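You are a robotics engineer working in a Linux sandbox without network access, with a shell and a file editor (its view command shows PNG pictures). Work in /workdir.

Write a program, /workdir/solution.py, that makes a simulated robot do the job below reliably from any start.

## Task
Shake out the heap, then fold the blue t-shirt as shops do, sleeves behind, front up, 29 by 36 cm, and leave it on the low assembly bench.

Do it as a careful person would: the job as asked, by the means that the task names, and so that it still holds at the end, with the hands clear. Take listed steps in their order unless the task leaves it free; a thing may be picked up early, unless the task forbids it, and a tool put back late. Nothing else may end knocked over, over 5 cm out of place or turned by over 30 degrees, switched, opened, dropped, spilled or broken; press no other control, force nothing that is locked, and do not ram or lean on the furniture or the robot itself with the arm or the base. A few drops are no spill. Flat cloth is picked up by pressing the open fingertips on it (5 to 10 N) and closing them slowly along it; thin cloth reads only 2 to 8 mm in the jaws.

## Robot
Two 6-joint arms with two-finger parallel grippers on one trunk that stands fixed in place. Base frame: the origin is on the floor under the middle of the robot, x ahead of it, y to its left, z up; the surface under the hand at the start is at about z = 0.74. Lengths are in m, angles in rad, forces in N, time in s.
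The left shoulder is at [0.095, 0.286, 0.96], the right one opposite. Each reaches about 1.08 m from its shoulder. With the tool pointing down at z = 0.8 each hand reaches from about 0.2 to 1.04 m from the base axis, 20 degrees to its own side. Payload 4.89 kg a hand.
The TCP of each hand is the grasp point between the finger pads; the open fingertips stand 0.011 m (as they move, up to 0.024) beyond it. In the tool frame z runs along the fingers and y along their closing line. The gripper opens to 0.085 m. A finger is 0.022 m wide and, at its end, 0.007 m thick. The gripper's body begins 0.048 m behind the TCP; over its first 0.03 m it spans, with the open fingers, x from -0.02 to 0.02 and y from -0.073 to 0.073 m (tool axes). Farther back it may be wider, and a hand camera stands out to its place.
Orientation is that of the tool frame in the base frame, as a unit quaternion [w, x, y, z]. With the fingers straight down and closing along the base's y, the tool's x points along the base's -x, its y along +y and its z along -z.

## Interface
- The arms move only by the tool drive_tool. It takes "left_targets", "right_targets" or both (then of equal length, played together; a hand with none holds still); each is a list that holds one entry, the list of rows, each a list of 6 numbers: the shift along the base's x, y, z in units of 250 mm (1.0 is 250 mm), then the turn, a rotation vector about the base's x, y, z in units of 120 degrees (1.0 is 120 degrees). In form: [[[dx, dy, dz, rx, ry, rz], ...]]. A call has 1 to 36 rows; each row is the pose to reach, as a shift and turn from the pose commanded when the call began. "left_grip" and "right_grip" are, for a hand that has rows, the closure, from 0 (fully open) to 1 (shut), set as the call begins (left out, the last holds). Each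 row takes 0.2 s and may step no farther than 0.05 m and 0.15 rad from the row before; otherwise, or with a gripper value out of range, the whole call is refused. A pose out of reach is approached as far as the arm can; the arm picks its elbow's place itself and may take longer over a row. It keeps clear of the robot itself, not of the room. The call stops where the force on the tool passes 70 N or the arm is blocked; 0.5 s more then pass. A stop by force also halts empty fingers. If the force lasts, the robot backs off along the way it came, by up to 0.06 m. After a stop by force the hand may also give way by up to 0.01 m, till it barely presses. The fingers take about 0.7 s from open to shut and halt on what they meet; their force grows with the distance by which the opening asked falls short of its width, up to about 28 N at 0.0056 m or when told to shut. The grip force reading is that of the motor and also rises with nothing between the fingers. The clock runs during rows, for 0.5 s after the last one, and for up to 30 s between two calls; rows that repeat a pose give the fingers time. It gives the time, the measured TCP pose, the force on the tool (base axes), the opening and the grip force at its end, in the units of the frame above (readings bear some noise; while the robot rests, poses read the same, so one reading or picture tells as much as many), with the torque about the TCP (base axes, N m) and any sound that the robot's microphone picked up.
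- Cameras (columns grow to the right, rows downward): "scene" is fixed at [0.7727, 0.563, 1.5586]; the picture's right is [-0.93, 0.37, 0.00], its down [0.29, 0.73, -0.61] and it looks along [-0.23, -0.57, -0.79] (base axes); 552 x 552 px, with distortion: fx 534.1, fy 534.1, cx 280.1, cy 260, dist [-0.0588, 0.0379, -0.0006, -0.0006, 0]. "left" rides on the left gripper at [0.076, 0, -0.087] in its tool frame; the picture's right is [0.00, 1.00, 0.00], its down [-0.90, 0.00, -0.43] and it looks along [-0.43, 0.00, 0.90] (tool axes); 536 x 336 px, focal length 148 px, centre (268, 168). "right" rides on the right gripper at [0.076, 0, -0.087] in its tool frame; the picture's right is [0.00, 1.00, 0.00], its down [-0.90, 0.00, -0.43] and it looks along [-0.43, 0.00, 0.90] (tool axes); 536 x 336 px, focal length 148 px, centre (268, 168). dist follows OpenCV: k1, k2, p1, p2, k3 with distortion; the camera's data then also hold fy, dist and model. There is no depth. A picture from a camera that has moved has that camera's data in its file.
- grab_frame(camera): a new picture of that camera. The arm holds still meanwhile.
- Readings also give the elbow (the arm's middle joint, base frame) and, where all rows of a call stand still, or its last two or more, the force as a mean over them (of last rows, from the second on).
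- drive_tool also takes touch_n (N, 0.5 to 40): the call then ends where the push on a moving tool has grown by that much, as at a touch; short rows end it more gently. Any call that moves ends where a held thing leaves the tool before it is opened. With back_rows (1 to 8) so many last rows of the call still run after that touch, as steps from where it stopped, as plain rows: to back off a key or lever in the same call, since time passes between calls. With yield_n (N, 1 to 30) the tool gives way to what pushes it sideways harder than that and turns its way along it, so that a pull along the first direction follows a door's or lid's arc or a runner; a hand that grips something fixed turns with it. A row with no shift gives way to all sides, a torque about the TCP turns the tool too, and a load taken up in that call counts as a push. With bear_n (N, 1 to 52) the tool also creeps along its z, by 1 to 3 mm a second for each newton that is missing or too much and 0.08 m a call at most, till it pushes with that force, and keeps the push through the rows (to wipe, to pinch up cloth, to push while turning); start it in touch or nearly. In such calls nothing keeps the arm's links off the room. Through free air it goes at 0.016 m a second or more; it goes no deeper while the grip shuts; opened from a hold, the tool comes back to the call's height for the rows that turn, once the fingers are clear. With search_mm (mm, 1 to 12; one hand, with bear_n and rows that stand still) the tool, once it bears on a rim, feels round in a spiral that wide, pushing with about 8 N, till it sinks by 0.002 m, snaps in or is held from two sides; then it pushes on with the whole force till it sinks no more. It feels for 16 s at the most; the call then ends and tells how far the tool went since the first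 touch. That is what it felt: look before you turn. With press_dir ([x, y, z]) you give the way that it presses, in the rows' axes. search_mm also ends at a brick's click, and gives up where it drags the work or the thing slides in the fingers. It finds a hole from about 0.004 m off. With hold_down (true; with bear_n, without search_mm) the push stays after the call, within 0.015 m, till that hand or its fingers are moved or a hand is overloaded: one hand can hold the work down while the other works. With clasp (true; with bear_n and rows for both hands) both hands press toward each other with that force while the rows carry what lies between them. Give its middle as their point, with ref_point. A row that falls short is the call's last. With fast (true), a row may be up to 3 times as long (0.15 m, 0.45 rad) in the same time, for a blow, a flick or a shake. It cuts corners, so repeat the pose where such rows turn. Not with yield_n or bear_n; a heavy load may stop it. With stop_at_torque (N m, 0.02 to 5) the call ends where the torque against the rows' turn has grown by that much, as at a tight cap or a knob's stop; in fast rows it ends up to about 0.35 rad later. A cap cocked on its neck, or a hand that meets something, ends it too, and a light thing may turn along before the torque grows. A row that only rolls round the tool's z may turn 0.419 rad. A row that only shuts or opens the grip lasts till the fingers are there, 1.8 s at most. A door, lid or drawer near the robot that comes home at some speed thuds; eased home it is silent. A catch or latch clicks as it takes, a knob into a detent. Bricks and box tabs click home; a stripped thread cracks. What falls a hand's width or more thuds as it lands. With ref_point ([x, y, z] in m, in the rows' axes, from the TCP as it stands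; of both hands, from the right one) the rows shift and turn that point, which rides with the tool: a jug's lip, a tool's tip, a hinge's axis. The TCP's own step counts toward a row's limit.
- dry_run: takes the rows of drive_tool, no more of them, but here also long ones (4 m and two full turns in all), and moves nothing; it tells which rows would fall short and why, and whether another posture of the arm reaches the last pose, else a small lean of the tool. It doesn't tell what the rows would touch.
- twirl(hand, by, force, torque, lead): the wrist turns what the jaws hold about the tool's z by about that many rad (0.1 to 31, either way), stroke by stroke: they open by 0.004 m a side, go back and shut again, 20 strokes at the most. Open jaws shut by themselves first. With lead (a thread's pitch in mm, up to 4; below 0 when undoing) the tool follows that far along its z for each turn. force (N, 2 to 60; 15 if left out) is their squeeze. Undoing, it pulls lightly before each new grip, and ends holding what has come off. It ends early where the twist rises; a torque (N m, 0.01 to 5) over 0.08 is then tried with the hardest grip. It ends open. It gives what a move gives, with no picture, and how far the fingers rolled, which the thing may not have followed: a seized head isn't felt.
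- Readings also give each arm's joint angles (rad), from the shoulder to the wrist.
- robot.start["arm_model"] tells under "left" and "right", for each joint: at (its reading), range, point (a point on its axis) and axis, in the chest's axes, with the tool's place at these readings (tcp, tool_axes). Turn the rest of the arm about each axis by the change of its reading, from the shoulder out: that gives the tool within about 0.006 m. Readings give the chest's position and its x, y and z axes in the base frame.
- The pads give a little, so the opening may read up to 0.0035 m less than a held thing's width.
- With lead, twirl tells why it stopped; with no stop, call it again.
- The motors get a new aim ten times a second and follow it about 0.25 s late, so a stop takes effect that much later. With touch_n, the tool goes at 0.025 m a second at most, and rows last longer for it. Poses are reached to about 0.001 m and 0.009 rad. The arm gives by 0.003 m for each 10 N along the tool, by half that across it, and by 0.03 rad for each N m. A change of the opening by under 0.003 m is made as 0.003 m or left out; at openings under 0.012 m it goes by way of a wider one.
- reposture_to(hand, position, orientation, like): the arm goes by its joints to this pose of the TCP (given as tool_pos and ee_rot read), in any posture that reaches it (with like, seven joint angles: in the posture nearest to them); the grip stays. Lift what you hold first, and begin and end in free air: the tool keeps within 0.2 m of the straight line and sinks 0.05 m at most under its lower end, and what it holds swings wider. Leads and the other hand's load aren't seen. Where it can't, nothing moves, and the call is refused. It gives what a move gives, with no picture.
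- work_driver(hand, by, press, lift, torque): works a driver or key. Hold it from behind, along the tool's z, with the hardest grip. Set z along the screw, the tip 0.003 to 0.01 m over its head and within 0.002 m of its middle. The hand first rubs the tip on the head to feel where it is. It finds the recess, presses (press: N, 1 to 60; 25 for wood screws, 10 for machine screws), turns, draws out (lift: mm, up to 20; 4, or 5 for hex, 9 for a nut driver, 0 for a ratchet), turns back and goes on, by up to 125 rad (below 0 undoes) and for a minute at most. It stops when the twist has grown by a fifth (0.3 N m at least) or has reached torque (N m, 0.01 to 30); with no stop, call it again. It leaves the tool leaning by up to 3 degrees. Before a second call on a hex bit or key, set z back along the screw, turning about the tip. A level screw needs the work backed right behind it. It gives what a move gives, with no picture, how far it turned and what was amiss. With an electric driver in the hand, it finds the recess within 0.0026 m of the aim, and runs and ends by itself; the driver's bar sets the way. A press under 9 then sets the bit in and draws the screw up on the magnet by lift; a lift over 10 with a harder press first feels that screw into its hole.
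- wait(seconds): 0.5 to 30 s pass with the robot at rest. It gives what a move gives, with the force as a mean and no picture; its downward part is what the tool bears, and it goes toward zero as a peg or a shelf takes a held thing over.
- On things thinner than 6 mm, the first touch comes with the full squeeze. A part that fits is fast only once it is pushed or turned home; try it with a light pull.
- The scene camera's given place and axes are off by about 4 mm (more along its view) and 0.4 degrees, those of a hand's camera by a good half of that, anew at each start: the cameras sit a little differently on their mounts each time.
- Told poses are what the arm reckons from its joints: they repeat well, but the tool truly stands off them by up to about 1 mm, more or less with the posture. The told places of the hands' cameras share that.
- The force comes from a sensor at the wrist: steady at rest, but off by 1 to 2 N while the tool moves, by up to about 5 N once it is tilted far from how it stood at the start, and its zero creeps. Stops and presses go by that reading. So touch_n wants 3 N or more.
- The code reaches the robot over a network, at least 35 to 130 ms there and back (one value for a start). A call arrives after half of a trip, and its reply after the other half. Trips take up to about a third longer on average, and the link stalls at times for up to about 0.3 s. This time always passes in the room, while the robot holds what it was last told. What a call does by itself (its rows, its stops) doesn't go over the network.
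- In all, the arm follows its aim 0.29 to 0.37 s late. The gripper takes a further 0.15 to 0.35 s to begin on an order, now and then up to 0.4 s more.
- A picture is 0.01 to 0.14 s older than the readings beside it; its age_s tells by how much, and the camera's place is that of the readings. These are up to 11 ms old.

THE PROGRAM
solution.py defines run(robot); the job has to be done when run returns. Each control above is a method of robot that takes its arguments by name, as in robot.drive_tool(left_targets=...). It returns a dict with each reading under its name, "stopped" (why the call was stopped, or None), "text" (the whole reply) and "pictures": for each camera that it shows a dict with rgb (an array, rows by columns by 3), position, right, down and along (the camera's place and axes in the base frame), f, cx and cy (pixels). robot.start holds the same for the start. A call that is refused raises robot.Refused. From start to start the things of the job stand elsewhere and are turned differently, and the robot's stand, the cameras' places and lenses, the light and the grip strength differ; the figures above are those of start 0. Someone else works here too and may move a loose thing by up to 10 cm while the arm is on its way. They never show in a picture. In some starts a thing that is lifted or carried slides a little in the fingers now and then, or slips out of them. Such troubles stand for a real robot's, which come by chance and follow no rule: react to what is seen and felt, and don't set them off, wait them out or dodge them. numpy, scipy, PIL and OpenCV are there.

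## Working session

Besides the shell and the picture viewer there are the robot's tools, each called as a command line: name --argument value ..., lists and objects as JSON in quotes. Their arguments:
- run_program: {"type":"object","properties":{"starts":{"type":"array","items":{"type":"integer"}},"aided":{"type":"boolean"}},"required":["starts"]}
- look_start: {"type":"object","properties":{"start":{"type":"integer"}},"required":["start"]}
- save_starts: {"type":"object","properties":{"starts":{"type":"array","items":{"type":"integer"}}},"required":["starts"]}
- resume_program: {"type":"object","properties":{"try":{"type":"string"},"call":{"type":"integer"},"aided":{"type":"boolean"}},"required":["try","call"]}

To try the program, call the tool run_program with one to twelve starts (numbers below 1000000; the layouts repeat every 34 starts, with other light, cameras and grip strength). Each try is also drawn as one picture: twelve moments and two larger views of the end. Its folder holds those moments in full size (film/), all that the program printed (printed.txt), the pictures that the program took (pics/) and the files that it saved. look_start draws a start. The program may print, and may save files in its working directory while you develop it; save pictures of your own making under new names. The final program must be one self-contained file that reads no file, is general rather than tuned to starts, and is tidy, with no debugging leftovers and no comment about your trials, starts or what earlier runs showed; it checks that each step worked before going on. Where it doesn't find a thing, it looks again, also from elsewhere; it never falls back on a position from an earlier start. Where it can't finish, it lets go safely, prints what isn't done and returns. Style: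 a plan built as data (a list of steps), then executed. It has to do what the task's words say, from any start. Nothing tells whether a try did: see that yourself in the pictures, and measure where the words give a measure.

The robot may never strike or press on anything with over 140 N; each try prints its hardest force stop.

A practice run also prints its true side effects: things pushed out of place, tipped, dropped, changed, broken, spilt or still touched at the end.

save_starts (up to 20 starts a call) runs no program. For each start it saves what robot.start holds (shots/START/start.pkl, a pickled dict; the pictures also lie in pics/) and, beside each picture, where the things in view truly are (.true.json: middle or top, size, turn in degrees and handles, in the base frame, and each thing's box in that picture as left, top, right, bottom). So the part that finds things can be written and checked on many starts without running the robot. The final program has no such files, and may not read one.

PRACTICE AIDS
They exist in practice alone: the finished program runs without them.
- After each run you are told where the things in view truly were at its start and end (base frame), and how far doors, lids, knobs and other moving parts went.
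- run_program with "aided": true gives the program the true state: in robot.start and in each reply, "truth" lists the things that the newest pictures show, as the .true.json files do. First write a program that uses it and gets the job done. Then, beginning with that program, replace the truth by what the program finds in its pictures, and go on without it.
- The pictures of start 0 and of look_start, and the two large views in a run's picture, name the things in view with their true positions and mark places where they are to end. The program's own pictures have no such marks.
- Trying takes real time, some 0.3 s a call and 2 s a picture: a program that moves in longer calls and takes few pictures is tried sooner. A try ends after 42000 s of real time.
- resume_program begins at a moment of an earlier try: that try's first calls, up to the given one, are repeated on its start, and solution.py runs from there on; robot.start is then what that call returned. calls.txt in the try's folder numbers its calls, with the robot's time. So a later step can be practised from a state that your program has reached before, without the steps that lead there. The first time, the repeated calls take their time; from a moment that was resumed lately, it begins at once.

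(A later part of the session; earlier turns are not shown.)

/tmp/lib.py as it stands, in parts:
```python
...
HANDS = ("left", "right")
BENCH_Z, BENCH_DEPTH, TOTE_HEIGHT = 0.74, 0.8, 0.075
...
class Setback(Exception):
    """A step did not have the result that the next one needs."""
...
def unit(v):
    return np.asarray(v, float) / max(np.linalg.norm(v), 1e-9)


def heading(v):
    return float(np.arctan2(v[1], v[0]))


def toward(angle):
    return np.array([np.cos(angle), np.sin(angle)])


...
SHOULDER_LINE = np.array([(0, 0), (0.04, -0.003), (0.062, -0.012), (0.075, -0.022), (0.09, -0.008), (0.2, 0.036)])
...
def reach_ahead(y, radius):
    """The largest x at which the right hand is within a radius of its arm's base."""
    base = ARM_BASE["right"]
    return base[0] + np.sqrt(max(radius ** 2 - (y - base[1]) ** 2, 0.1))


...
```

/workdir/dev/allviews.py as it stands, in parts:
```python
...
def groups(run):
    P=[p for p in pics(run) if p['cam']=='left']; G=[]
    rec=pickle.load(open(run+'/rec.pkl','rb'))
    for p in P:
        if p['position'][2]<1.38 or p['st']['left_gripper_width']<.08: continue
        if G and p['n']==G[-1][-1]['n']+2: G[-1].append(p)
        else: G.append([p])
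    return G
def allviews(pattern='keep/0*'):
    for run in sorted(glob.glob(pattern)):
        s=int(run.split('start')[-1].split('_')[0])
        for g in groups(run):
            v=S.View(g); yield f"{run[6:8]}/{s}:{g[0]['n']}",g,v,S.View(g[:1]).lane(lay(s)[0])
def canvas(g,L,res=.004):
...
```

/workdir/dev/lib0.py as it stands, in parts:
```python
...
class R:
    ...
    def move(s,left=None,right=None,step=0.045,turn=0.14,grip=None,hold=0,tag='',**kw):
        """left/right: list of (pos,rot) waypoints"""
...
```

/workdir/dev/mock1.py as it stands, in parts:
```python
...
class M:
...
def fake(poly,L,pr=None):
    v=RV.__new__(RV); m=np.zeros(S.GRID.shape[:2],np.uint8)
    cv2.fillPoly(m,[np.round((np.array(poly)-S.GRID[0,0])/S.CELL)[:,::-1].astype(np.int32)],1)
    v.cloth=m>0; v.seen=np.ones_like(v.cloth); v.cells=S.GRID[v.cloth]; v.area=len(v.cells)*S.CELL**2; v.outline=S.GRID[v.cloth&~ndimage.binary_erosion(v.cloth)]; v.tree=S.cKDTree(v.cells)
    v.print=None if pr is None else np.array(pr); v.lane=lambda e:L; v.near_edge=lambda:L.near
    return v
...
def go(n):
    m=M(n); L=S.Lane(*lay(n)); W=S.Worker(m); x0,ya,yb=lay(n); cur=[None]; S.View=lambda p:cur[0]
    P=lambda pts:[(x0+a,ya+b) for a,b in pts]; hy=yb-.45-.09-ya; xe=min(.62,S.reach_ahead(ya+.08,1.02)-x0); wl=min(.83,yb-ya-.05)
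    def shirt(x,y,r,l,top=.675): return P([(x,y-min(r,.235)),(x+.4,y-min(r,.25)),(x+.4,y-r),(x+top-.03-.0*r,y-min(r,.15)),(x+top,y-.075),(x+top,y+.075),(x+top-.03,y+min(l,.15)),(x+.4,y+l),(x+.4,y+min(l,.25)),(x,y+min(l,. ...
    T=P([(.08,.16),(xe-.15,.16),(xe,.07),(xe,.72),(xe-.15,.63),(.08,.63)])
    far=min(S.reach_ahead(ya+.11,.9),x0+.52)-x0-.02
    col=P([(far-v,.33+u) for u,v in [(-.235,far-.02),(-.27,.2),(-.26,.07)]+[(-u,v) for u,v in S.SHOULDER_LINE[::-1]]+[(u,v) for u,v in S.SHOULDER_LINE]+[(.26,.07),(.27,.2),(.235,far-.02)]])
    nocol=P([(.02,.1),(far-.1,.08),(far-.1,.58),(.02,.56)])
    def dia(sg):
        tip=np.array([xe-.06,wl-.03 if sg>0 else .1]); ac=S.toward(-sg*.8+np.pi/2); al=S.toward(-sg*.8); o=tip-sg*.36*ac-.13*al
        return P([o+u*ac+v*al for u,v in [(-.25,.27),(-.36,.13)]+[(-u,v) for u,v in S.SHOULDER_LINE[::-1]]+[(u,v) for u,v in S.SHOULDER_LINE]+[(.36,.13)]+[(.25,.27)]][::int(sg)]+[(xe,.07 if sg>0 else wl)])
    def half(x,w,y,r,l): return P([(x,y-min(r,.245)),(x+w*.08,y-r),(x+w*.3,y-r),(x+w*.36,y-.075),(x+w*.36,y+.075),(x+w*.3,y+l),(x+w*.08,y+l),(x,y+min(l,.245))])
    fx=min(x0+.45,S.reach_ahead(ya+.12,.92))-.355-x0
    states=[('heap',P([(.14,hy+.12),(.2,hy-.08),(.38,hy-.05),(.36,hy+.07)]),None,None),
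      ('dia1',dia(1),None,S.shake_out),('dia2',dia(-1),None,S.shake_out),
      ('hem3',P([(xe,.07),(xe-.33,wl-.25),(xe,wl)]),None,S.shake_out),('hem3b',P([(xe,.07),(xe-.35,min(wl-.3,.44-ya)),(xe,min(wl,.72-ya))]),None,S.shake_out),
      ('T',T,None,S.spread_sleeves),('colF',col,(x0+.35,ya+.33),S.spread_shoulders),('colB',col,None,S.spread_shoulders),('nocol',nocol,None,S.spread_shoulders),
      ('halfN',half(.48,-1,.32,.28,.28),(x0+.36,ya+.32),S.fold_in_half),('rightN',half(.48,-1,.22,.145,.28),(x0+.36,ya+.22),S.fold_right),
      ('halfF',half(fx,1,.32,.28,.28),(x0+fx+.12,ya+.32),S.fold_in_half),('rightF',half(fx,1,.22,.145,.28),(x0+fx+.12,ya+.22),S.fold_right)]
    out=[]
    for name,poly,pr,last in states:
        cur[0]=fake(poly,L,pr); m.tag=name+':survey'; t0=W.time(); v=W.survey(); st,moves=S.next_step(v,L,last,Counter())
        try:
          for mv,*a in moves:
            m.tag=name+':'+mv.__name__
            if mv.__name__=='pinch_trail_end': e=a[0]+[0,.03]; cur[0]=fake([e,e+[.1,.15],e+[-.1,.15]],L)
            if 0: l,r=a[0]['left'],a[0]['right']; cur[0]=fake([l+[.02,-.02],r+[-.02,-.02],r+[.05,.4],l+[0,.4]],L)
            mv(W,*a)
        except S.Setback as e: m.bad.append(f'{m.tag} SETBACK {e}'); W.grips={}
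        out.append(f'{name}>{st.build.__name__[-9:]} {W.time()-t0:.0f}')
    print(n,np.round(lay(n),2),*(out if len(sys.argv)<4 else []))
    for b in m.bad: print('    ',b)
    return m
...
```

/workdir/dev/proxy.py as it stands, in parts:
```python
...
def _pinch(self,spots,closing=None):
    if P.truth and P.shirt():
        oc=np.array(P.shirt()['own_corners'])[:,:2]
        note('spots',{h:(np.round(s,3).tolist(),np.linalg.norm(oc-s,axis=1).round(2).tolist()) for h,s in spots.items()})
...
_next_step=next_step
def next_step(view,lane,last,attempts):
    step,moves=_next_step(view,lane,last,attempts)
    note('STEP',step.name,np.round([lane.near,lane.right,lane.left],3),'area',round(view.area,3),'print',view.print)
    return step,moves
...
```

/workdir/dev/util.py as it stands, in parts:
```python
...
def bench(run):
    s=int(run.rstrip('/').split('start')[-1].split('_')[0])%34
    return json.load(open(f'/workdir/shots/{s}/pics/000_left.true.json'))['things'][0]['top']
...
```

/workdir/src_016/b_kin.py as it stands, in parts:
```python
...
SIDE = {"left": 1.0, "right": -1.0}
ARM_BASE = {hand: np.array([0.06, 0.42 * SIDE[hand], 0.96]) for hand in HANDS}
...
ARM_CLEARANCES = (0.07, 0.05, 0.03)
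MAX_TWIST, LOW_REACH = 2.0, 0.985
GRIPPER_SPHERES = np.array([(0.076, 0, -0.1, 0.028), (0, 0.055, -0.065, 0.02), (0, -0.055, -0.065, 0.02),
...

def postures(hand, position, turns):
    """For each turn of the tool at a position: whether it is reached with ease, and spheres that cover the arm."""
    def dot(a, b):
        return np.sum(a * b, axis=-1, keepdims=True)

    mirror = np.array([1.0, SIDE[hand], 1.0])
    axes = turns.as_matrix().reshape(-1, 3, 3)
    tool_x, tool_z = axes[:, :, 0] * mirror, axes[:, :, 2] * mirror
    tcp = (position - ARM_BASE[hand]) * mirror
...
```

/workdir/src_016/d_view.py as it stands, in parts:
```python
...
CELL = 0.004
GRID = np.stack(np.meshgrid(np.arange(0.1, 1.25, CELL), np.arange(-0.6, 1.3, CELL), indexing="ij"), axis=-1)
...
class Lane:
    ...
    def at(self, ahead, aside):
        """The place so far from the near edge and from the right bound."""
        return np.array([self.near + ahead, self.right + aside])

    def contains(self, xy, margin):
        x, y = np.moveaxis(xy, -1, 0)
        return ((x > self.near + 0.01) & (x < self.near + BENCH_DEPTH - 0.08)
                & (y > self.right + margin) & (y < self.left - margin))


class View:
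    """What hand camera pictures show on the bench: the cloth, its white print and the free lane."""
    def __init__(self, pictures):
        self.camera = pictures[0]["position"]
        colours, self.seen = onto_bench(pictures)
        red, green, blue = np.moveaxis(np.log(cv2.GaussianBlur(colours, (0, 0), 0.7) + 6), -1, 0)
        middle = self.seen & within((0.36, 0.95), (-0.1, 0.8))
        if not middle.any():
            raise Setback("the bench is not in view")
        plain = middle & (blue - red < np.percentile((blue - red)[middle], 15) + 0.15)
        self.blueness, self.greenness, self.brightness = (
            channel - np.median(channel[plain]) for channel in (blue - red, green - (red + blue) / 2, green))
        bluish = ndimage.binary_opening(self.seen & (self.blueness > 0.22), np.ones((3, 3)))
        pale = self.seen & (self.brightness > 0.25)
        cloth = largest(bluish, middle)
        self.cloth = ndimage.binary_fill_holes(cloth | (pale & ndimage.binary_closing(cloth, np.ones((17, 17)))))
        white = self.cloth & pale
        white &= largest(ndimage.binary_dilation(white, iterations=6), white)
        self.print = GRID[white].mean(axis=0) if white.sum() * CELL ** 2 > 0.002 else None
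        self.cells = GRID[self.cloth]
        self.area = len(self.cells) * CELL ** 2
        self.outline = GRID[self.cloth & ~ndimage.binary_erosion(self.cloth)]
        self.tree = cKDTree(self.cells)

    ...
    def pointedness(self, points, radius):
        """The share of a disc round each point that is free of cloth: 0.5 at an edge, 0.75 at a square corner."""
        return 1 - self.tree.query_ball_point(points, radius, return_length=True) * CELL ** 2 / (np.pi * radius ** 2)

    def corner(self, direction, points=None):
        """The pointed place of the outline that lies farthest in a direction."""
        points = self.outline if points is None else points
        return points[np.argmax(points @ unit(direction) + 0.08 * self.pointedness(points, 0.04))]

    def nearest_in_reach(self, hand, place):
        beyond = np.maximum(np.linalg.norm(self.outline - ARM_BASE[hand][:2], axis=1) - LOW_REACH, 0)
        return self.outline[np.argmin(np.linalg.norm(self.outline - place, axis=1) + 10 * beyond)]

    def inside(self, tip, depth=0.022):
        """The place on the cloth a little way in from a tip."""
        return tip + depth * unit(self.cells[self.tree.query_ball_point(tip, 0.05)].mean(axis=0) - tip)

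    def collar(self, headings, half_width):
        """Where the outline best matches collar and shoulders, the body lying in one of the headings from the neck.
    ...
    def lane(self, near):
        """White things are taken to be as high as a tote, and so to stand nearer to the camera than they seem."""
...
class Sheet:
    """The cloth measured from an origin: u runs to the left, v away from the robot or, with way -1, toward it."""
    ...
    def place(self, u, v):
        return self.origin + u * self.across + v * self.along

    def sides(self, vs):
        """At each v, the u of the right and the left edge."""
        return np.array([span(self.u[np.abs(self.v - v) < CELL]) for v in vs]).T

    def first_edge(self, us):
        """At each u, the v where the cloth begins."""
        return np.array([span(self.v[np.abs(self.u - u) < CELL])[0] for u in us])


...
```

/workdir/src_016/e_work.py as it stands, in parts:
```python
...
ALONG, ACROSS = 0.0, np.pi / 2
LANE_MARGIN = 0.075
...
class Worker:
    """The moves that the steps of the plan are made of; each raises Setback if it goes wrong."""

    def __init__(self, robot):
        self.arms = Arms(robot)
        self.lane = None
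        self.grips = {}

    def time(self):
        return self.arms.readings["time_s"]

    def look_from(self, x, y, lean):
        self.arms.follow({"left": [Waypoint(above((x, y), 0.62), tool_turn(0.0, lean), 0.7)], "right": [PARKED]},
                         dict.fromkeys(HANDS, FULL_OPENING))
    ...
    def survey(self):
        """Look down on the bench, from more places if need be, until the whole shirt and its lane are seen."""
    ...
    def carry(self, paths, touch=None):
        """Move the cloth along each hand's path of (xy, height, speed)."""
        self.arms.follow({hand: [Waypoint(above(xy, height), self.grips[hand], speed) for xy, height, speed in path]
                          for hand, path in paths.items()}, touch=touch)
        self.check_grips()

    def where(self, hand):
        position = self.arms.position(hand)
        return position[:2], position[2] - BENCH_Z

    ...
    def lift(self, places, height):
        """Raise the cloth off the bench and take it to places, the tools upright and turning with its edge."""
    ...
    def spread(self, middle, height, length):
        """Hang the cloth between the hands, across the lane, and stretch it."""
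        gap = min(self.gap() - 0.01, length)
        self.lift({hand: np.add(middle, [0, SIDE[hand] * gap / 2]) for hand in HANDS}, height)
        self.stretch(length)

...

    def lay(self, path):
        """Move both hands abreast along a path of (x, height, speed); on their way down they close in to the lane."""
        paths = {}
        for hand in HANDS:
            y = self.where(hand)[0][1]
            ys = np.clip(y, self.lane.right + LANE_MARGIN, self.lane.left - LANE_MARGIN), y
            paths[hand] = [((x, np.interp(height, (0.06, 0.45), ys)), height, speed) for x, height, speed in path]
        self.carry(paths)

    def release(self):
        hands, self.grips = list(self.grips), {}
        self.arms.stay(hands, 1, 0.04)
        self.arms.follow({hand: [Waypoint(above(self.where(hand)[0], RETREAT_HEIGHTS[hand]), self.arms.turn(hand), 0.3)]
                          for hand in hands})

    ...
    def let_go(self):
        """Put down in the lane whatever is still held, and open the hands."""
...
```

```bash
cd /workdir; python3 - <<'EOF'
import re
def sub(path, old, new, count=1):
    s=open(path).read(); assert old in s, (path, old); open(path,'w').write(s.replace(old,new,count))
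# kinematics
sub('src/b_kin.py','MAX_TWIST, LOW_REACH = 2.0, 0.985','MAX_TWIST, LOW_REACH, FULL_REACH = 2.0, 0.985, 1.03')
sub('src/b_kin.py','''def postures(hand''','''def reach_ahead(y, height=0.0):
    """The largest x at which the right hand can hold cloth at a height over the bench."""
    base = ARM_BASE["right"]
    radius_squared = min((LOW_REACH - 0.02) ** 2, FULL_REACH ** 2 - (BENCH_Z + height - base[2]) ** 2)
    return base[0] + np.sqrt(max(radius_squared - (y - base[1]) ** 2, 0.1))


def postures(hand''')
# view
sub('src/d_view.py','''        self.print = GRID[white].mean(axis=0) if white.sum() * CELL ** 2 > 0.002 else None
''','''        self.print_area = white.sum() * CELL ** 2
        self.print = GRID[white].mean(axis=0) if self.print_area > 0.00015 else None
''')
# worker
sub('src/e_work.py','''    """The moves that the steps of the plan are made of; each raises Setback if it goes wrong."""
''','''    """The moves that the steps of the plan are made of; each raises Setback if it goes wrong.

    way tells how the cloth was last laid down: 1 with the hands moving away from the robot, -1 toward it.
    """
''')
sub('src/e_work.py','''        self.grips = {}

    def time''','''        self.grips = {}
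        self.way = 1

    def time''')
sub('src/e_work.py','''        self.lift({hand: np.add(middle, [0, SIDE[hand] * gap / 2]) for hand in HANDS}, height)
''','''        x = min(middle[0], reach_ahead(middle[1] - gap / 2, height))
        self.lift({hand: np.array([x, middle[1] + SIDE[hand] * gap / 2]) for hand in HANDS}, height)
''')
s=open('src/e_work.py').read()
a=s.index('    def lay(self'); b=s.index('    def release')
s=s[:a]+'''    def lay(self, way, path):
        """Move both hands abreast along a path of (x, height, speed); on their way down they close in to the lane."""
        self.way = way
        held = {hand: self.where(hand)[0][1] for hand in HANDS}
        inner = {hand: np.clip(y, self.lane.right + LANE_MARGIN, self.lane.left - LANE_MARGIN) for hand, y in held.items()}
        paths = {hand: [] for hand in HANDS}
        for x, height, speed in path:
            ys = {hand: np.interp(height, (0.06, 0.45), (inner[hand], held[hand])) for hand in HANDS}
            for hand in HANDS:
                paths[hand].append(((min(x, reach_ahead(ys["right"], height)), ys[hand]), height, speed))
        self.carry(paths)

'''+s[b:]
open('src/e_work.py','w').write(s)
EOF
cat > src/f_plan.py <<'EOF'
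# ---------------------------------------------------------------- the steps

PACKET_WIDTH, PACKET_LENGTH, TOLERANCE = 0.29, 0.36, 0.03
HEM_WIDTH, SHOULDER_HOLD, PRINT_AREA = 0.47, 0.2, 0.0075
FOLD_BULGES = {"right": 0.007, "left": 0.028}
LANDS_FIRST = np.array([-1.0, -0.1])
TIME_LIMIT = 560.0


def lay_away(lane, length, drop):
    """Spread and shake the cloth, which hangs by drop, then lay it down with its lower end toward the robot."""
    middle = min((lane.right + lane.left) / 2, lane.right + LANE_MARGIN + length / 2)
    end = min(lane.near + 0.66, reach_ahead(lane.right + LANE_MARGIN))
    landing = max(end - drop + 0.06, lane.near + 0.1)
    path = [(landing, drop, 0.35), (end, drop + landing - end, 0.35), (end, 0.05, 0.3)]
    return [(Worker.spread, (max(landing - 0.15, 0.29), middle), drop + 0.11, length), (Worker.shake,),
            (Worker.lay, 1, path), (Worker.release,)]


def lay_smooth(lane, way, length, drop):
    """Spread and shake the cloth, then lay it down either way, dragging its lower end a little to smooth it."""
    y, height = lane.right + 0.33, drop + 0.05
    if way > 0:
        start = max(lane.near + 0.02, 0.31, lane.right + 0.21)
        end = min(lane.near + 0.66, reach_ahead(y - 0.22), start + drop)
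    else:
        start = min(lane.near + 0.54, reach_ahead(y - length / 2 + 0.03, height), reach_ahead(y - 0.21) + 0.03)
        end = max(lane.near + 0.07, 0.31, start - drop)
    path = [(start + way * 0.02, drop + 0.02, 0.3), (start + way * 0.22, drop - 0.14, 0.3),
            (end, drop + 0.07 - abs(end - start), 0.35), (end, 0.05, 0.3)]
    return [(Worker.spread, (start, y), height, length), (Worker.shake,), (Worker.lay, way, path), (Worker.release,)]


def spots_at(tips, view):
    return {hand: view.inside(view.nearest_in_reach(hand, tip), 0.026) for hand, tip in zip(HANDS, tips)}


def shake_out(view, lane, _, attempt):
    """Hang the shirt by a tip and shake it, take its lowest corner as well, and lay it out between the two."""
    tips = view.outline[lane.contains(view.outline, 0.06)]
    if not len(tips):
        return None
    offsets = tips - view.cells.mean(axis=0)
    scores = view.pointedness(tips, 0.06) + 0.3 * np.linalg.norm(offsets, axis=1)
    if attempt:
        scores += offsets @ LANDS_FIRST
    if attempt % 3 == 2:
        scores -= np.linalg.norm(tips - tips[np.argmax(scores)], axis=1) < 0.12
    tip = tips[np.argmax(scores)]
    spot = view.inside(tip, 0.018)
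    start = np.array([lane.near + 0.2, min(max(lane.right - 0.06, 0.0), lane.left - 0.78)])
    trail = [(start + [0, aside], height, 0.4) for aside, height in ((0.1, 0.87), (0.56, 0.43), (0.66, 0.38))]
    return [(Worker.pinch, {"left": spot}, heading(spot - tip) + ACROSS), (Worker.lift, {"left": start}, 0.9),
            (Worker.shake,), (Worker.carry, {"left": trail}), (Worker.pinch_trail_end, start + [0, 0.25]),
            *lay_away(lane, 0.77, 0.48)]


def sleeve_tips(view):
    """The left and right sleeve tip, if the collar shows on the near side; a poor match needs both to stand far out."""
    misfit, neck, angle = view.collar(np.arange(-1.4, 1.4, 0.06), 0.13)
    down, across = toward(angle), toward(angle + np.pi / 2)
    upper_part = view.outline[(view.outline - neck) @ down < 0.25]
    tips = [view.corner(SIDE[hand] * across - 0.5 * down, upper_part) for hand in HANDS]
    shorter = min(abs((tip - neck) @ across) for tip in tips)
    return shorter > 0.2 and misfit < (0.0056 if shorter > 0.28 else 0.004) and tips


def spread_sleeves(view, lane, *_):
    """Hang the shirt by its sleeves, so that the hem falls straight, and lay it down the way that brings the front up."""
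    tips = sleeve_tips(view)
    lay = lay_away(lane, 0.68, 0.55) if view.print is None else lay_smooth(lane, -1, 0.68, 0.53)
    return tips and [(Worker.pinch, spots_at(tips, view), ACROSS), *lay]


def straight_hem(view, way):
    """The corners of the end that landed first, if it is straight, about as wide as the hem and has parallel sides."""
    across = np.array([0.0, 1.0])
    for _ in range(2):
        left, right = (view.corner(SIDE[hand] * across + way * np.array([-across[1], across[0]])) for hand in HANDS)
        across = unit(left - right)
    sheet, width = Sheet(view, (left + right) / 2, across, way), np.linalg.norm(left - right)
    if across[1] < 0.9 or sheet.length < 0.28 or not -0.13 < width - HEM_WIDTH < 0.06:
        return None
    sags = sheet.first_edge(np.linspace(-0.4, 0.4, 9) * width)
    flare = np.ptp(sheet.sides(np.arange(0.05, min(0.26, sheet.length - 0.18), 0.02)), axis=0) - width
    return np.all(np.abs(sags) < 0.04) and np.all((flare > -0.07) & (flare < 0.13)) and (left, right)


def slanting_hem(view):
    """With no collar in sight, the hem runs from the left end to the near tip, if these are a hem's width apart."""
    left, right = view.corner([0.2, 1]), view.corner([-1, 0.1])
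    found = (view.area > 0.11 and -0.17 < np.linalg.norm(left - right) - HEM_WIDTH < 0.04 and left[1] > right[1] + 0.1
             and view.pointedness(right[None], 0.1)[0] > 0.62 and not sleeve_tips(view))
    return found and (left, right)


def hem_spots(view, way):
    corners = straight_hem(view, way) or way > 0 and slanting_hem(view)
    return corners and {hand: view.inside(corner, 0.028) for hand, corner in zip(HANDS, corners)}


def beyond_reach(spots):
    return np.linalg.norm(spots["right"] - ARM_BASE["right"][:2]) - LOW_REACH


def draw_hem(view, lane, way, _):
    """With the left hand, draw the hem's right corner to where the right hand reaches it."""
    spots = hem_spots(view, way)
    if not spots or beyond_reach(spots) <= 0:
        return None
    spot = spots["right"]
    goal = spot + (beyond_reach(spots) + 0.06) * unit(ARM_BASE["right"][:2] - spot)
    goal = np.maximum(goal, lane.at(0.08, 0.09))
    return [(Worker.pinch, {"left": spot}, heading(spots["left"] - spot)),
            (Worker.carry, {"left": [(spot, 0.05, 0.2), (goal, 0.05, 0.25), (goal, 0.034, 0.1)]}), (Worker.release,)]


def spread_shoulders(view, lane, way, _):
    """Hang the shirt by its hem, so that the collar falls open, and lay it down with the same side up."""
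    spots = hem_spots(view, way)
    if not spots or beyond_reach(spots) > 0:
        return None
    return [(Worker.pinch, spots, ALONG), *lay_smooth(lane, -way, HEM_WIDTH + 0.03, 0.67)]


def shoulder_spots(view, way):
    """A place on each shoulder, if the end that landed first shows the collar in the middle and both shoulders flat."""
    misfit, neck, angle = view.collar(heading([way, 0]) + np.arange(-0.5, 0.5, 0.03), 0.13)
    sheet = Sheet(view, neck, toward(angle + way * np.pi / 2), way)
    us = np.array([SHOULDER_HOLD, -SHOULDER_HOLD])
    vs = sheet.first_edge(us)
    found = misfit < 0.0045 and np.all((vs > 0.005) & (vs < 0.09)) and abs(np.mean(sheet.u)) < 0.04
    return found and {hand: sheet.place(u, v + 0.02) for hand, u, v in zip(HANDS, us, vs)}


def spread_body(view, lane, way, _):
    """With the back up or a shoulder tucked in, hang the shirt by its top corners and lay it out front up."""
    tips = [view.corner([-way, SIDE[hand]]) for hand in HANDS]
    if view.area < 0.11 or np.linalg.norm(tips[0] - tips[1]) < 0.3:
        return None
    return [(Worker.pinch, shoulder_spots(view, way) or spots_at(tips, view), ALONG),
            *lay_smooth(lane, way if view.print is None else -way, 0.56, 0.6)]


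def fold_in_half(view, lane, way, _):
    """Hang the shirt by its shoulders, lay the hem half down on its front, and lay the chest back over it."""
    spots = view.print is not None and shoulder_spots(view, way)
    if not spots:
        return None
    y, chest = lane.right + 0.32, PACKET_LENGTH - 0.048
    landing = lane.near + 0.13 if way > 0 else min(lane.near + 0.45, reach_ahead(y - SHOULDER_HOLD, 0.69))
    turn = landing + way * (0.66 - chest)
    path = [(landing, 0.66, 0.25), (turn, chest + 0.024, 0.3), (turn - way * 0.03, chest + 0.024, 0.1),
            (turn - way * (chest + 0.02), 0.04, 0.25), (turn - way * (chest + 0.03), 0.035, 0.1)]
    return [(Worker.pinch, spots, ALONG), (Worker.spread, (landing - way * 0.03, y), 0.69, 2 * SHOULDER_HOLD + 0.03),
            (Worker.lay, way, path), (Worker.release,)]


def folded_sheet(view):
    """The shirt measured from its cross fold, right below the print, if it lies folded in half with the front up."""
    if view.print_area < PRINT_AREA / 2:
        return None
    sheet = Sheet(view, view.print)
    way = 1 if sheet.length > -sheet.v.min() else -1
    sheet, us = Sheet(view, view.print, way=way), np.linspace(-0.08, 0.08, 9)
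    for _ in range(2):
        vs = sheet.first_edge(us)
        if np.isnan(vs).any():
            return None
        slope, _ = np.polyfit(us, vs, 1)
        sheet = Sheet(view, view.print, sheet.across + slope * sheet.along, way)
    sheet = Sheet(view, sheet.place(0.0, np.mean(sheet.first_edge(us))), sheet.across, way)
    found = abs(sheet.length - PACKET_LENGTH) < 1.5 * TOLERANCE and np.ptp(vs) < 0.03 and sheet.across[1] > 0.9
    return found and sheet


def fold_under(sheet, side, u, drag):
    """Lift the shirt by a lengthwise line, so that the part beyond it hangs, and lay the line down over that part."""
    spots = sorted((sheet.place(u, v) for v in (0.035, sheet.length - 0.09)), key=lambda spot: -spot[0])
    out = SIDE[side] * sheet.across
    path = ((-0.02, 0.08, 0.25), (drag - 0.18, 0.22, 0.25), (drag - 0.12, 0.1, 0.25), (drag - 0.055, 0.05, 0.2),
            (drag, 0.041, 0.15))
    return [(Worker.pinch, dict(zip(HANDS, spots)), ACROSS),
            (Worker.carry, {hand: [(spot + shift * out, height, speed) for shift, height, speed in path]
                            for hand, spot in zip(HANDS, spots)}), (Worker.release,)]


def fold_right(view, lane, *_):
    """Fold the right side and its sleeve under; while the left side lies open, a pull to the right smooths them."""
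    sheet = folded_sheet(view)
    if not sheet or -sheet.u.min() < PACKET_WIDTH / 2 + TOLERANCE:
        return None
    u = FOLD_BULGES["right"] - PACKET_WIDTH / 2
    room = sheet.place(u, PACKET_LENGTH / 2)[1] - lane.right - 0.085
    return fold_under(sheet, "right", u, np.clip(room, 0.015, 0.12 if sheet.u.max() > 0.22 else 0.015))


def fold_left(view, lane, *_):
    """Fold the left side and its sleeve under, at the packet's width from the right edge."""
    sheet = folded_sheet(view)
    if not sheet or -sheet.u.min() >= PACKET_WIDTH / 2 + TOLERANCE or np.ptp(sheet.u) < PACKET_WIDTH + TOLERANCE:
        return None
    right = np.mean(sheet.sides(np.arange(0.04, 0.28, 0.02))[0])
    return fold_under(sheet, "left", right + PACKET_WIDTH - FOLD_BULGES["left"], 0.033)


def packet_size(view):
    """The width and length of the folded shirt, or None if it is not a square packet with the print on top."""
    sheet = folded_sheet(view)
    if not sheet:
        return None
    width, length = np.ptp(sheet.u), np.ptp(sheet.v)
    neat = (abs(width - PACKET_WIDTH) < TOLERANCE and view.area > 0.8 * width * length
            and abs(sheet.u.min() + sheet.u.max()) < 0.08)
    return (width, length) if neat else None


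@dataclass(frozen=True)
class Step:
    """build(view, lane, way, attempt) gives the step's moves if the shirt lies ready for it.

    It may come right after the steps in after, or after any if there are none, and so many times for each shaking out.
    """
    name: str
    build: Callable
    attempts: int
    after: tuple = ()


LAID_OUT = (shake_out, spread_sleeves, spread_body, draw_hem)
FOLDED = (fold_in_half, fold_right, fold_left)
PLAN = [
    Step("shake out the heap", shake_out, 12),
    Step("spread the sleeves", spread_sleeves, 3, LAID_OUT),
    Step("spread the body, front up", spread_body, 3, (spread_shoulders,)),
    Step("draw the hem within reach", draw_hem, 3, LAID_OUT),
    Step("spread the shoulders", spread_shoulders, 5, LAID_OUT),
    Step("fold the hem half behind", fold_in_half, 3, (spread_shoulders,)),
    Step("fold the right side behind", fold_right, 3, FOLDED),
    Step("fold the left side behind", fold_left, 3, FOLDED),
]


# ---------------------------------------------------------------- running the plan

def next_step(view, worker, last, attempts):
    """The latest step of the plan that may follow the last one and that the shirt lies ready for, with its moves."""
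    for step in reversed(PLAN):
        due = attempts[step.build] < step.attempts and (last in step.after or not step.after)
        moves = due and step.build(view, worker.lane, worker.way, attempts[step.build])
        if moves:
            return step, moves
    raise Setback("no step of the plan fits how the shirt lies")


def work(worker):
    """Look, do the next step and look again, until the shirt is folded; gives its size."""
    attempts, last = Counter(), None
    while True:
        view = worker.survey()
        size = last in FOLDED and packet_size(view)
        if size:
            return size
        if worker.time() > TIME_LIMIT:
            raise Setback("the time is up")
        step, moves = next_step(view, worker, last, attempts)
        if step.build is shake_out:
            attempts = Counter({shake_out: attempts[shake_out]})
        attempts[step.build] += 1
        print(f"{worker.time():.0f} s: {step.name}")
        try:
            for move, *arguments in moves:
                move(worker, *arguments)
            last = step.build
        except Setback as setback:
            print(f"  broken off: {setback}")
            worker.let_go()


def run(robot):
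    try:
        width, length = work(Worker(robot))
        print(f"Done: the shirt lies folded, front up, {100 * width:.0f} by {100 * length:.0f} cm.")
    except Setback as setback:
        print(f"Not done: the shirt is not folded, as {setback}.")
EOF
python3 - <<'EOF'
s=open('/workdir/dev/proxy.py').read()
s=s.replace('''def next_step(view,lane,last,attempts):
    step,moves=_next_step(view,lane,last,attempts)
''','''def next_step(view,worker,last,attempts):
    step,moves=_next_step(view,worker,last,attempts); lane=worker.lane
''').replace("'print',view.print)","'print',view.print,'way',worker.way)")
open('/workdir/dev/proxy.py','w').write(s)
EOF
sh build.sh; cat > dev/c5.py <<'EOF'
from allviews import *
for run in sorted(glob.glob(sys.argv[1])):
    for g in groups(run):
        v=S.View(g)
        if v.area<.07: continue
        t=g[0]['truth']; s=''
        oc=np.array(t['own_corners'])[:,:2] if t else None
        for way in (1,-1):
            h=S.straight_hem(v,way)
            if h: s+=f' hem{way:+d}'+(str([round(float(np.linalg.norm(oc[:2]-q,axis=1).min()),2) for q in h]) if t else '')
            sp=S.shoulder_spots(v,way)
            if sp: s+=f' sh{way:+d}'
        if S.slanting_hem(v): s+=' slant'
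        if S.sleeve_tips(v): s+=' sleeves'
        if v.print is not None: s+=' P'
        sh=S.folded_sheet(v)
        if sh: s+=f' F(len {sh.length:.3f} u {sh.u.min():.3f} {sh.u.max():.3f}) {S.packet_size(v) and np.round(S.packet_size(v),3)}'
        print(run[5:].replace('_start','/')+f":{g[0]['n']}",s)
EOF
python3 dev/c5.py 'keep/01[256]*' > /tmp/c5.txt; grep -c . /tmp/c5.txt; awk '{printf "%s | ", $0; if (NR%3==0) print ""}' /tmp/c5.txt | cut -c1-230
```

```text
167
012/1:23  sleeves P | 012/1:38  hem+1[0.01, 0.01] P | 012/1:50  sh+1 hem-1[0.08, 0.07] sleeves P | 
012/1:64  hem-1[0.29, 0.25] P F(len 0.352 u -0.233 0.234) None | 012/1:72  hem-1[0.29, 0.28] P F(len 0.354 u -0.153 0.243) None | 012/1:80  P F(len 0.348 u -0.183 0.139) None | 
012/1:88  P F(len 0.351 u -0.168 0.152) None | 012/12:23  hem+1[0.01, 0.01] P | 012/12:33  sh+1 hem-1[0.08, 0.05] sleeves P | 
012/12:45  P F(len 0.345 u -0.280 0.252) None | 012/12:53  P F(len 0.356 u -0.151 0.259) None | 012/12:61  P F(len 0.353 u -0.156 0.152) [0.308 0.352] | 
012/16:23  sleeves P | 012/16:38  hem+1[0.0, 0.01] P | 012/16:48  sh+1 hem-1[0.06, 0.07] P | 
012/16:62  hem-1[0.26, 0.2] P F(len 0.338 u -0.230 0.246) None | 012/16:70  hem-1[0.27, 0.25] P F(len 0.345 u -0.179 0.254) None | 012/16:78  hem-1[0.27, 0.28] P F(len 0.341 u -0.174 0.258) None | 
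012/16:86  P F(len 0.349 u -0.194 0.123) [0.317 0.353] | 012/29:23  sleeves | 012/29:44  slant | 
012/29:57  P | 012/29:70  hem+1[0.02, 0.51] slant P | 012/29:91  sleeves | 
012/29:104  hem+1[0.01, 0.0] slant | 012/29:116  hem-1[0.11, 0.07] | 012/3:23  slant | 
012/3:46  slant P | 012/3:59  slant P | 012/3:82  sleeves | 
012/3:97  | 012/3:110  sleeves | 012/30:23  sleeves | 
012/30:36  hem+1[0.02, 0.02] | 012/30:48  hem-1[0.11, 0.08] | 012/30:60  hem-1[0.02, 0.02] P F(len 0.360 u -0.306 0.259) None | 
012/30:68  hem-1[0.02, 0.05] P F(len 0.345 u -0.157 0.262) None | 015/30:10  sh-1 P | 015/30:22  hem+1[0.25, 0.27] sh-1 P F(len 0.360 u -0.269 0.274) None | 
015/30:30  hem+1[0.26, 0.29] P F(len 0.357 u -0.124 0.275) None | 015/30:38  P F(len 0.356 u -0.124 0.187) [0.31  0.356] | 016/34:23  slant | 
016/34:38  P | 016/34:51  slant P | 016/34:66  P | 
016/34:79  sleeves P | 016/34:94  hem+1[0.01, 0.01] | 016/34:109  sh-1 | 
016/34:121  hem+1[0.0, 0.0] hem-1[0.31, 0.3] P F(len 0.333 u -0.295 0.273) None | 016/34:129  hem+1[0.01, 0.07] hem-1[0.32, 0.18] P F(len 0.329 u -0.161 0.274) None | 016/34:137  P F(len 0.320 u -0.168 0.116) [0.284 0.322] | 
016/36:23  slant | 016/36:33  | 016/36:56  slant | 
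016/36:64  slant | 016/36:77  hem+1[0.02, 0.08] | 016/36:90  hem+1[0.04, 0.04] hem-1[0.58, 0.61] | 
016/36:103  hem+1[0.02, 0.03] | 016/36:116  hem+1[0.02, 0.03] sh-1 | 016/36:131  hem+1[0.01, 0.02] sh-1 | 
016/36:143  hem+1[0.01, 0.02] hem-1[0.29, 0.31] P F(len 0.323 u -0.314 0.252) None | 016/36:151  hem+1[0.01, 0.07] hem-1[0.3, 0.19] P F(len 0.319 u -0.146 0.254) None | 016/36:159  P F(len 0.318 u -0.159 0.122) [0.281 0.319] | 
016/37:23  sleeves | 016/37:38  hem+1[0.01, 0.0] | 016/37:53  sh-1 P | 
016/37:65  hem+1[0.29, 0.28] hem-1[0.01, 0.03] sh-1 P F(len 0.349 u -0.281 0.247) None | 016/37:73  hem+1[0.29, 0.31] hem-1[0.01, 0.09] P F(len 0.349 u -0.142 0.247) None | 016/37:81  P F(len 0.341 u -0.147 0.126) [0.273 0.345] | 
016/42:23  sleeves | 016/42:36  hem+1[0.01, 0.01] | 016/42:49  hem+1[0.02, 0.01] sh-1 P | 
016/42:61  hem+1[0.25, 0.29] sh-1 P F(len 0.351 u -0.269 0.265) None | 016/42:69  hem+1[0.26, 0.3] P F(len 0.352 u -0.141 0.268) None | 016/42:77  P F(len 0.349 u -0.145 0.136) [0.281 0.352] | 
016/43:23  sleeves P | 016/43:38  hem+1[0.01, 0.0] slant | 016/43:51  hem+1[0.0, 0.01] sh-1 | 
016/43:63  hem+1[0.0, 0.01] hem-1[0.32, 0.31] P F(len 0.329 u -0.268 0.284) None | 016/43:71  hem+1[0.0, 0.08] hem-1[0.32, 0.17] P F(len 0.327 u -0.175 0.289) None | 016/43:79  hem+1[0.0, 0.1] hem-1[0.32, 0.13] P F(len 0.334 u -0.
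016/43:87  P | 016/43:108  sleeves P | 016/43:123  hem+1[0.0, 0.01] | 
016/43:138  hem+1[0.01, 0.04] sh-1 | 016/43:150  hem+1[0.0, 0.01] hem-1[0.31, 0.32] P F(len 0.333 u -0.286 0.294) None | 016/43:158  hem+1[0.0, 0.09] hem-1[0.32, 0.16] P F(len 0.321 u -0.188 0.293) None | 
016/43:166  hem-1[0.32, 0.1] P F(len 0.320 u -0.163 0.299) None | 016/43:174  P F(len 0.340 u -0.182 0.113) [0.296 0.343] | 016/44:23  slant | 
016/44:31  hem+1[0.03, 0.01] slant | 016/44:44  hem+1[0.02, 0.07] sh-1 P | 016/44:56  hem+1[0.28, 0.28] sh-1 P F(len 0.354 u -0.289 0.256) None | 
016/44:64  hem+1[0.28, 0.3] P F(len 0.353 u -0.139 0.265) None | 016/44:72  P F(len 0.351 u -0.148 0.128) [0.276 0.353] | 016/44:136  sleeves P F(len 0.373 u -0.385 0.327) None | 
016/44:149  hem+1[0.01, 0.0] | 016/44:162  hem+1[0.04, 0.01] sh-1 | 016/44:174  hem+1[0.01, 0.01] hem-1[0.3, 0.31] P F(len 0.334 u -0.242 0.302) None | 
016/44:182  hem+1[0.01, 0.06] hem-1[0.3, 0.18] P F(len 0.329 u -0.151 0.310) None | 016/48:23  sleeves | 016/48:38  slant | 
016/48:46  slant | 016/48:61  | 016/48:82  sleeves | 
016/48:95  hem+1[0.01, 0.01] slant | 016/48:108  sh-1 P | 016/48:120  hem+1[0.26, 0.24] sh-1 P F(len 0.342 u -0.289 0.276) None | 
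016/48:128  hem+1[0.28, 0.26] P F(len 0.343 u -0.159 0.279) None | 016/48:136  P F(len 0.341 u -0.179 0.112) [0.29  0.344] | 016/48:157  hem+1[0.01, 0.0] P F(len 0.374 u -0.363 0.212) None | 
016/48:193  sleeves | 016/51:23  sleeves P | 016/51:36  hem+1[0.02, 0.01] | 
016/51:49  sh-1 | 016/51:61  hem+1[0.01, 0.0] hem-1[0.28, 0.31] P F(len 0.330 u -0.244 0.307) None | 016/51:69  hem+1[0.01, 0.07] hem-1[0.29, 0.18] P F(len 0.325 u -0.150 0.306) None | 
016/51:77  P | 016/51:98  P | 016/51:121  sleeves P F(len 0.394 u -0.292 0.370) None | 
016/51:134  hem+1[0.0, 0.01] | 016/51:147  hem+1[0.0, 0.01] sh-1 | 016/51:159  hem+1[0.01, 0.0] hem-1[0.32, 0.3] P F(len 0.331 u -0.276 0.244) None | 
016/51:167  hem+1[0.01, 0.07] hem-1[0.32, 0.18] P F(len 0.336 u -0.144 0.240) None | 016/51:175  P F(len 0.323 u -0.161 0.128) [0.289 0.325] | 016/54:23  sleeves P | 
016/54:36  hem+1[0.01, 0.01] P | 016/54:49  sh-1 | 016/54:61  hem+1[0.01, 0.01] hem-1[0.32, 0.3] P F(len 0.345 u -0.243 0.300) None | 
016/54:69  hem+1[0.01, 0.07] hem-1[0.32, 0.33] P F(len 0.343 u -0.154 0.300) None | 016/54:77  P F(len 0.332 u -0.159 0.125) [0.284 0.337] | 016/54:98  slant | 
016/54:106  slant | 016/54:140  sleeves P | 016/54:153  hem+1[0.02, 0.01] slant | 
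016/54:166  sh-1 | 016/54:178  hem+1[0.0, 0.01] hem-1[0.29, 0.31] P F(len 0.332 u -0.283 0.268) None | 016/55:23  sleeves P | 
016/55:36  hem+1[0.0, 0.0] | 016/55:49  sh-1 | 016/55:61  hem+1[0.0, 0.01] hem-1[0.3, 0.32] P F(len 0.325 u -0.271 0.302) None | 
016/55:69  hem+1[0.0, 0.08] hem-1[0.31, 0.17] P F(len 0.321 u -0.144 0.302) None | 016/55:77  P F(len 0.324 u -0.157 0.117) [0.275 0.327] | 016/60:23  sleeves P F(len 0.373 u -0.395 0.249) None | 
016/60:36  hem+1[0.01, 0.01] P | 016/60:49  hem+1[0.01, 0.02] sh-1 | 016/60:61  hem+1[0.0, 0.01] hem-1[0.29, 0.31] P F(len 0.331 u -0.296 0.288) None | 
016/60:69  hem+1[0.01, 0.11] hem-1[0.3, 0.14] P F(len 0.320 u -0.159 0.290) None | 016/60:98  | 016/60:119  sleeves P | 
016/60:132  hem+1[0.01, 0.0] | 016/60:145  hem+1[0.02, 0.01] sh-1 | 016/60:157  hem+1[0.0, 0.01] hem-1[0.28, 0.31] P F(len 0.319 u -0.295 0.273) None | 
016/60:165  hem+1[0.0, 0.09] hem-1[0.29, 0.16] P | 016/60:180  | 016/63:23  sleeves | 
016/63:36  hem+1[0.01, 0.01] slant | 016/63:49  sh-1 P | 016/63:61  hem+1[0.01, 0.01] hem-1[0.31, 0.32] | 
016/63:82  sleeves P | 016/63:95  hem+1[0.01, 0.0] slant P | 016/63:108  sh-1 | 
016/63:120  hem+1[0.0, 0.01] hem-1[0.31, 0.33] P F(len 0.333 u -0.305 0.258) None | 016/63:128  hem+1[0.01, 0.08] hem-1[0.32, 0.17] P F(len 0.320 u -0.171 0.262) None | 016/63:136  P | 
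016/63:157  | 016/63:172  slant | 
```

```bash
cd /workdir; python3 - <<'EOF'
s=open('dev/mock1.py').read()
s=s.replace("v.print=None if pr is None else np.array(pr);","v.print=None if pr is None else np.array(pr); v.print_area=0 if pr is None else .007;")
s=s.replace("xe=min(.62,S.reach_ahead(ya+.08,1.02)-x0)","xe=min(.62,S.reach_ahead(ya+.08)+.06-x0)")
s=s.replace("far=min(S.reach_ahead(ya+.11,.9),x0+.52)-x0-.02","far=min(S.reach_ahead(ya+.11,.72),x0+.54)-x0-.02")
s=s.replace("S.reach_ahead(ya+.12,.92)","S.reach_ahead(ya+.12,.69)")
a=s.index("    states=["); b=s.index("    out=[]")
s=s[:a]+'''    hx=S.lay_smooth(L,-1,.68,.53)[0][1][0]-x0-.02
    Tf=P([(hx,.095),(.17,.095),(.05,.04),(.05,.69),(.17,.565),(hx,.565)])
    nx=S.lay_smooth(L,1,.5,.67)[0][1][0]-x0+.08; ne=S.lay_smooth(L,1,.5,.67)[2][2][-1][0]-x0+.04
    coln=P([(nx+v,.33+u) for u,v in [(-.235,ne-nx),(-.27,.2),(-.26,.07)]+[(-u,v) for u,v in S.SHOULDER_LINE[::-1]]+[(u,v) for u,v in S.SHOULDER_LINE]+[(.26,.07),(.27,.2),(.235,ne-nx)]])
    nocoln=P([(nx+.05,.1),(ne,.08),(ne,.58),(nx+.05,.56)]); pr=(x0+.35,ya+.33)
    states=[('heap',P([(.14,hy+.12),(.2,hy-.08),(.38,hy-.05),(.36,hy+.07)]),None,None,1),
      ('dia1',dia(1),None,S.shake_out,1),('dia2',dia(-1),None,S.shake_out,1),('dia1P',dia(1),pr,S.shake_out,1),('dia2P',dia(-1),pr,S.shake_out,1),
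      ('hem3',P([(xe,.07),(xe-.33,wl-.25),(xe,wl)]),None,S.shake_out,1),('hem3b',P([(xe,.07),(xe-.35,min(wl-.3,.44-ya)),(xe,min(wl,.72-ya))]),None,S.shake_out,1),
      ('T',T,None,S.spread_sleeves,1),('Tf',Tf,pr,S.spread_sleeves,-1),('colF',col,pr,S.spread_shoulders,-1),('colB',col,None,S.spread_shoulders,-1),('nocol',nocol,None,S.spread_shoulders,-1),('nocolP',nocol,pr,S.spread_shoulders,-1),
      ('colnF',coln,pr,S.spread_shoulders,1),('colnB',coln,None,S.spread_shoulders,1),('nocolnP',nocoln,pr,S.spread_shoulders,1),
      ('halfN',half(.48,-1,.32,.28,.28),(x0+.36,ya+.32),S.fold_in_half,1),('rightN',half(.48,-1,.22,.145,.28),(x0+.36,ya+.22),S.fold_right,1),
      ('halfF',half(fx,1,.32,.28,.28),(x0+fx+.12,ya+.32),S.fold_in_half,-1),('rightF',half(fx,1,.22,.145,.28),(x0+fx+.12,ya+.22),S.fold_right,-1)]
'''+s[b:]
s=s.replace("for name,poly,pr,last in states:","for name,poly,pr,last,W.way in states:").replace("S.next_step(v,L,last,Counter())","S.next_step(v,W,last,Counter())")
s=s.replace("out.append(f'{name}>{st.build.__name__[-9:]} {W.time()-t0:.0f}')","out.append(f'{name}>{st.build.__name__[-9:]} {W.time()-t0:.0f}'); m.steps=getattr(m,'steps',[])+[st.build.__name__[-4:]]")
s=s.replace("*(out if len(sys.argv)<4 else [])","*(out if len(sys.argv)<4 else m.steps)")
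open('dev/mock1.py','w').write(s)
EOF
nproc; python3 dev/mock1.py 30 29
```

```text
2
30 [0.24 0.15 0.88] heap>shake_out 32 dia1>d_sleeves 18 dia2>d_sleeves 18 dia1P>d_sleeves 17 dia2P>d_sleeves 18 hem3>shake_out 33 hem3b>shake_out 33 T>shoulders 20 Tf>shoulders 20 colF>d_in_half 18 colB>read_body 20 nocol>read_body 19 nocolP>read_body 19 colnF>d_in_half 18 colnB>read_body 20 nocolnP>read_body 19 halfN>old_right 12 rightN>fold_left 12 halfF>old_right 13 rightF>fold_left 12
29 [0.34 0.11 0.93] heap>shake_out 32 dia1>d_sleeves 19 dia2>d_sleeves 20 dia1P>d_sleeves 19 dia2P>d_sleeves 19 hem3>draw_hem 10 hem3b>shake_out 33 T>shoulders 20 Tf>shoulders 20 colF>d_in_half 18 colB>read_body 20 nocol>shake_out 33 nocolP>shake_out 33 colnF>d_in_half 18 colnB>read_body 20 nocolnP>read_body 19 halfN>old_right 12 rightN>fold_left 12 halfF>old_right 12 rightF>fold_left 12
cpu 9.42758321762085
```

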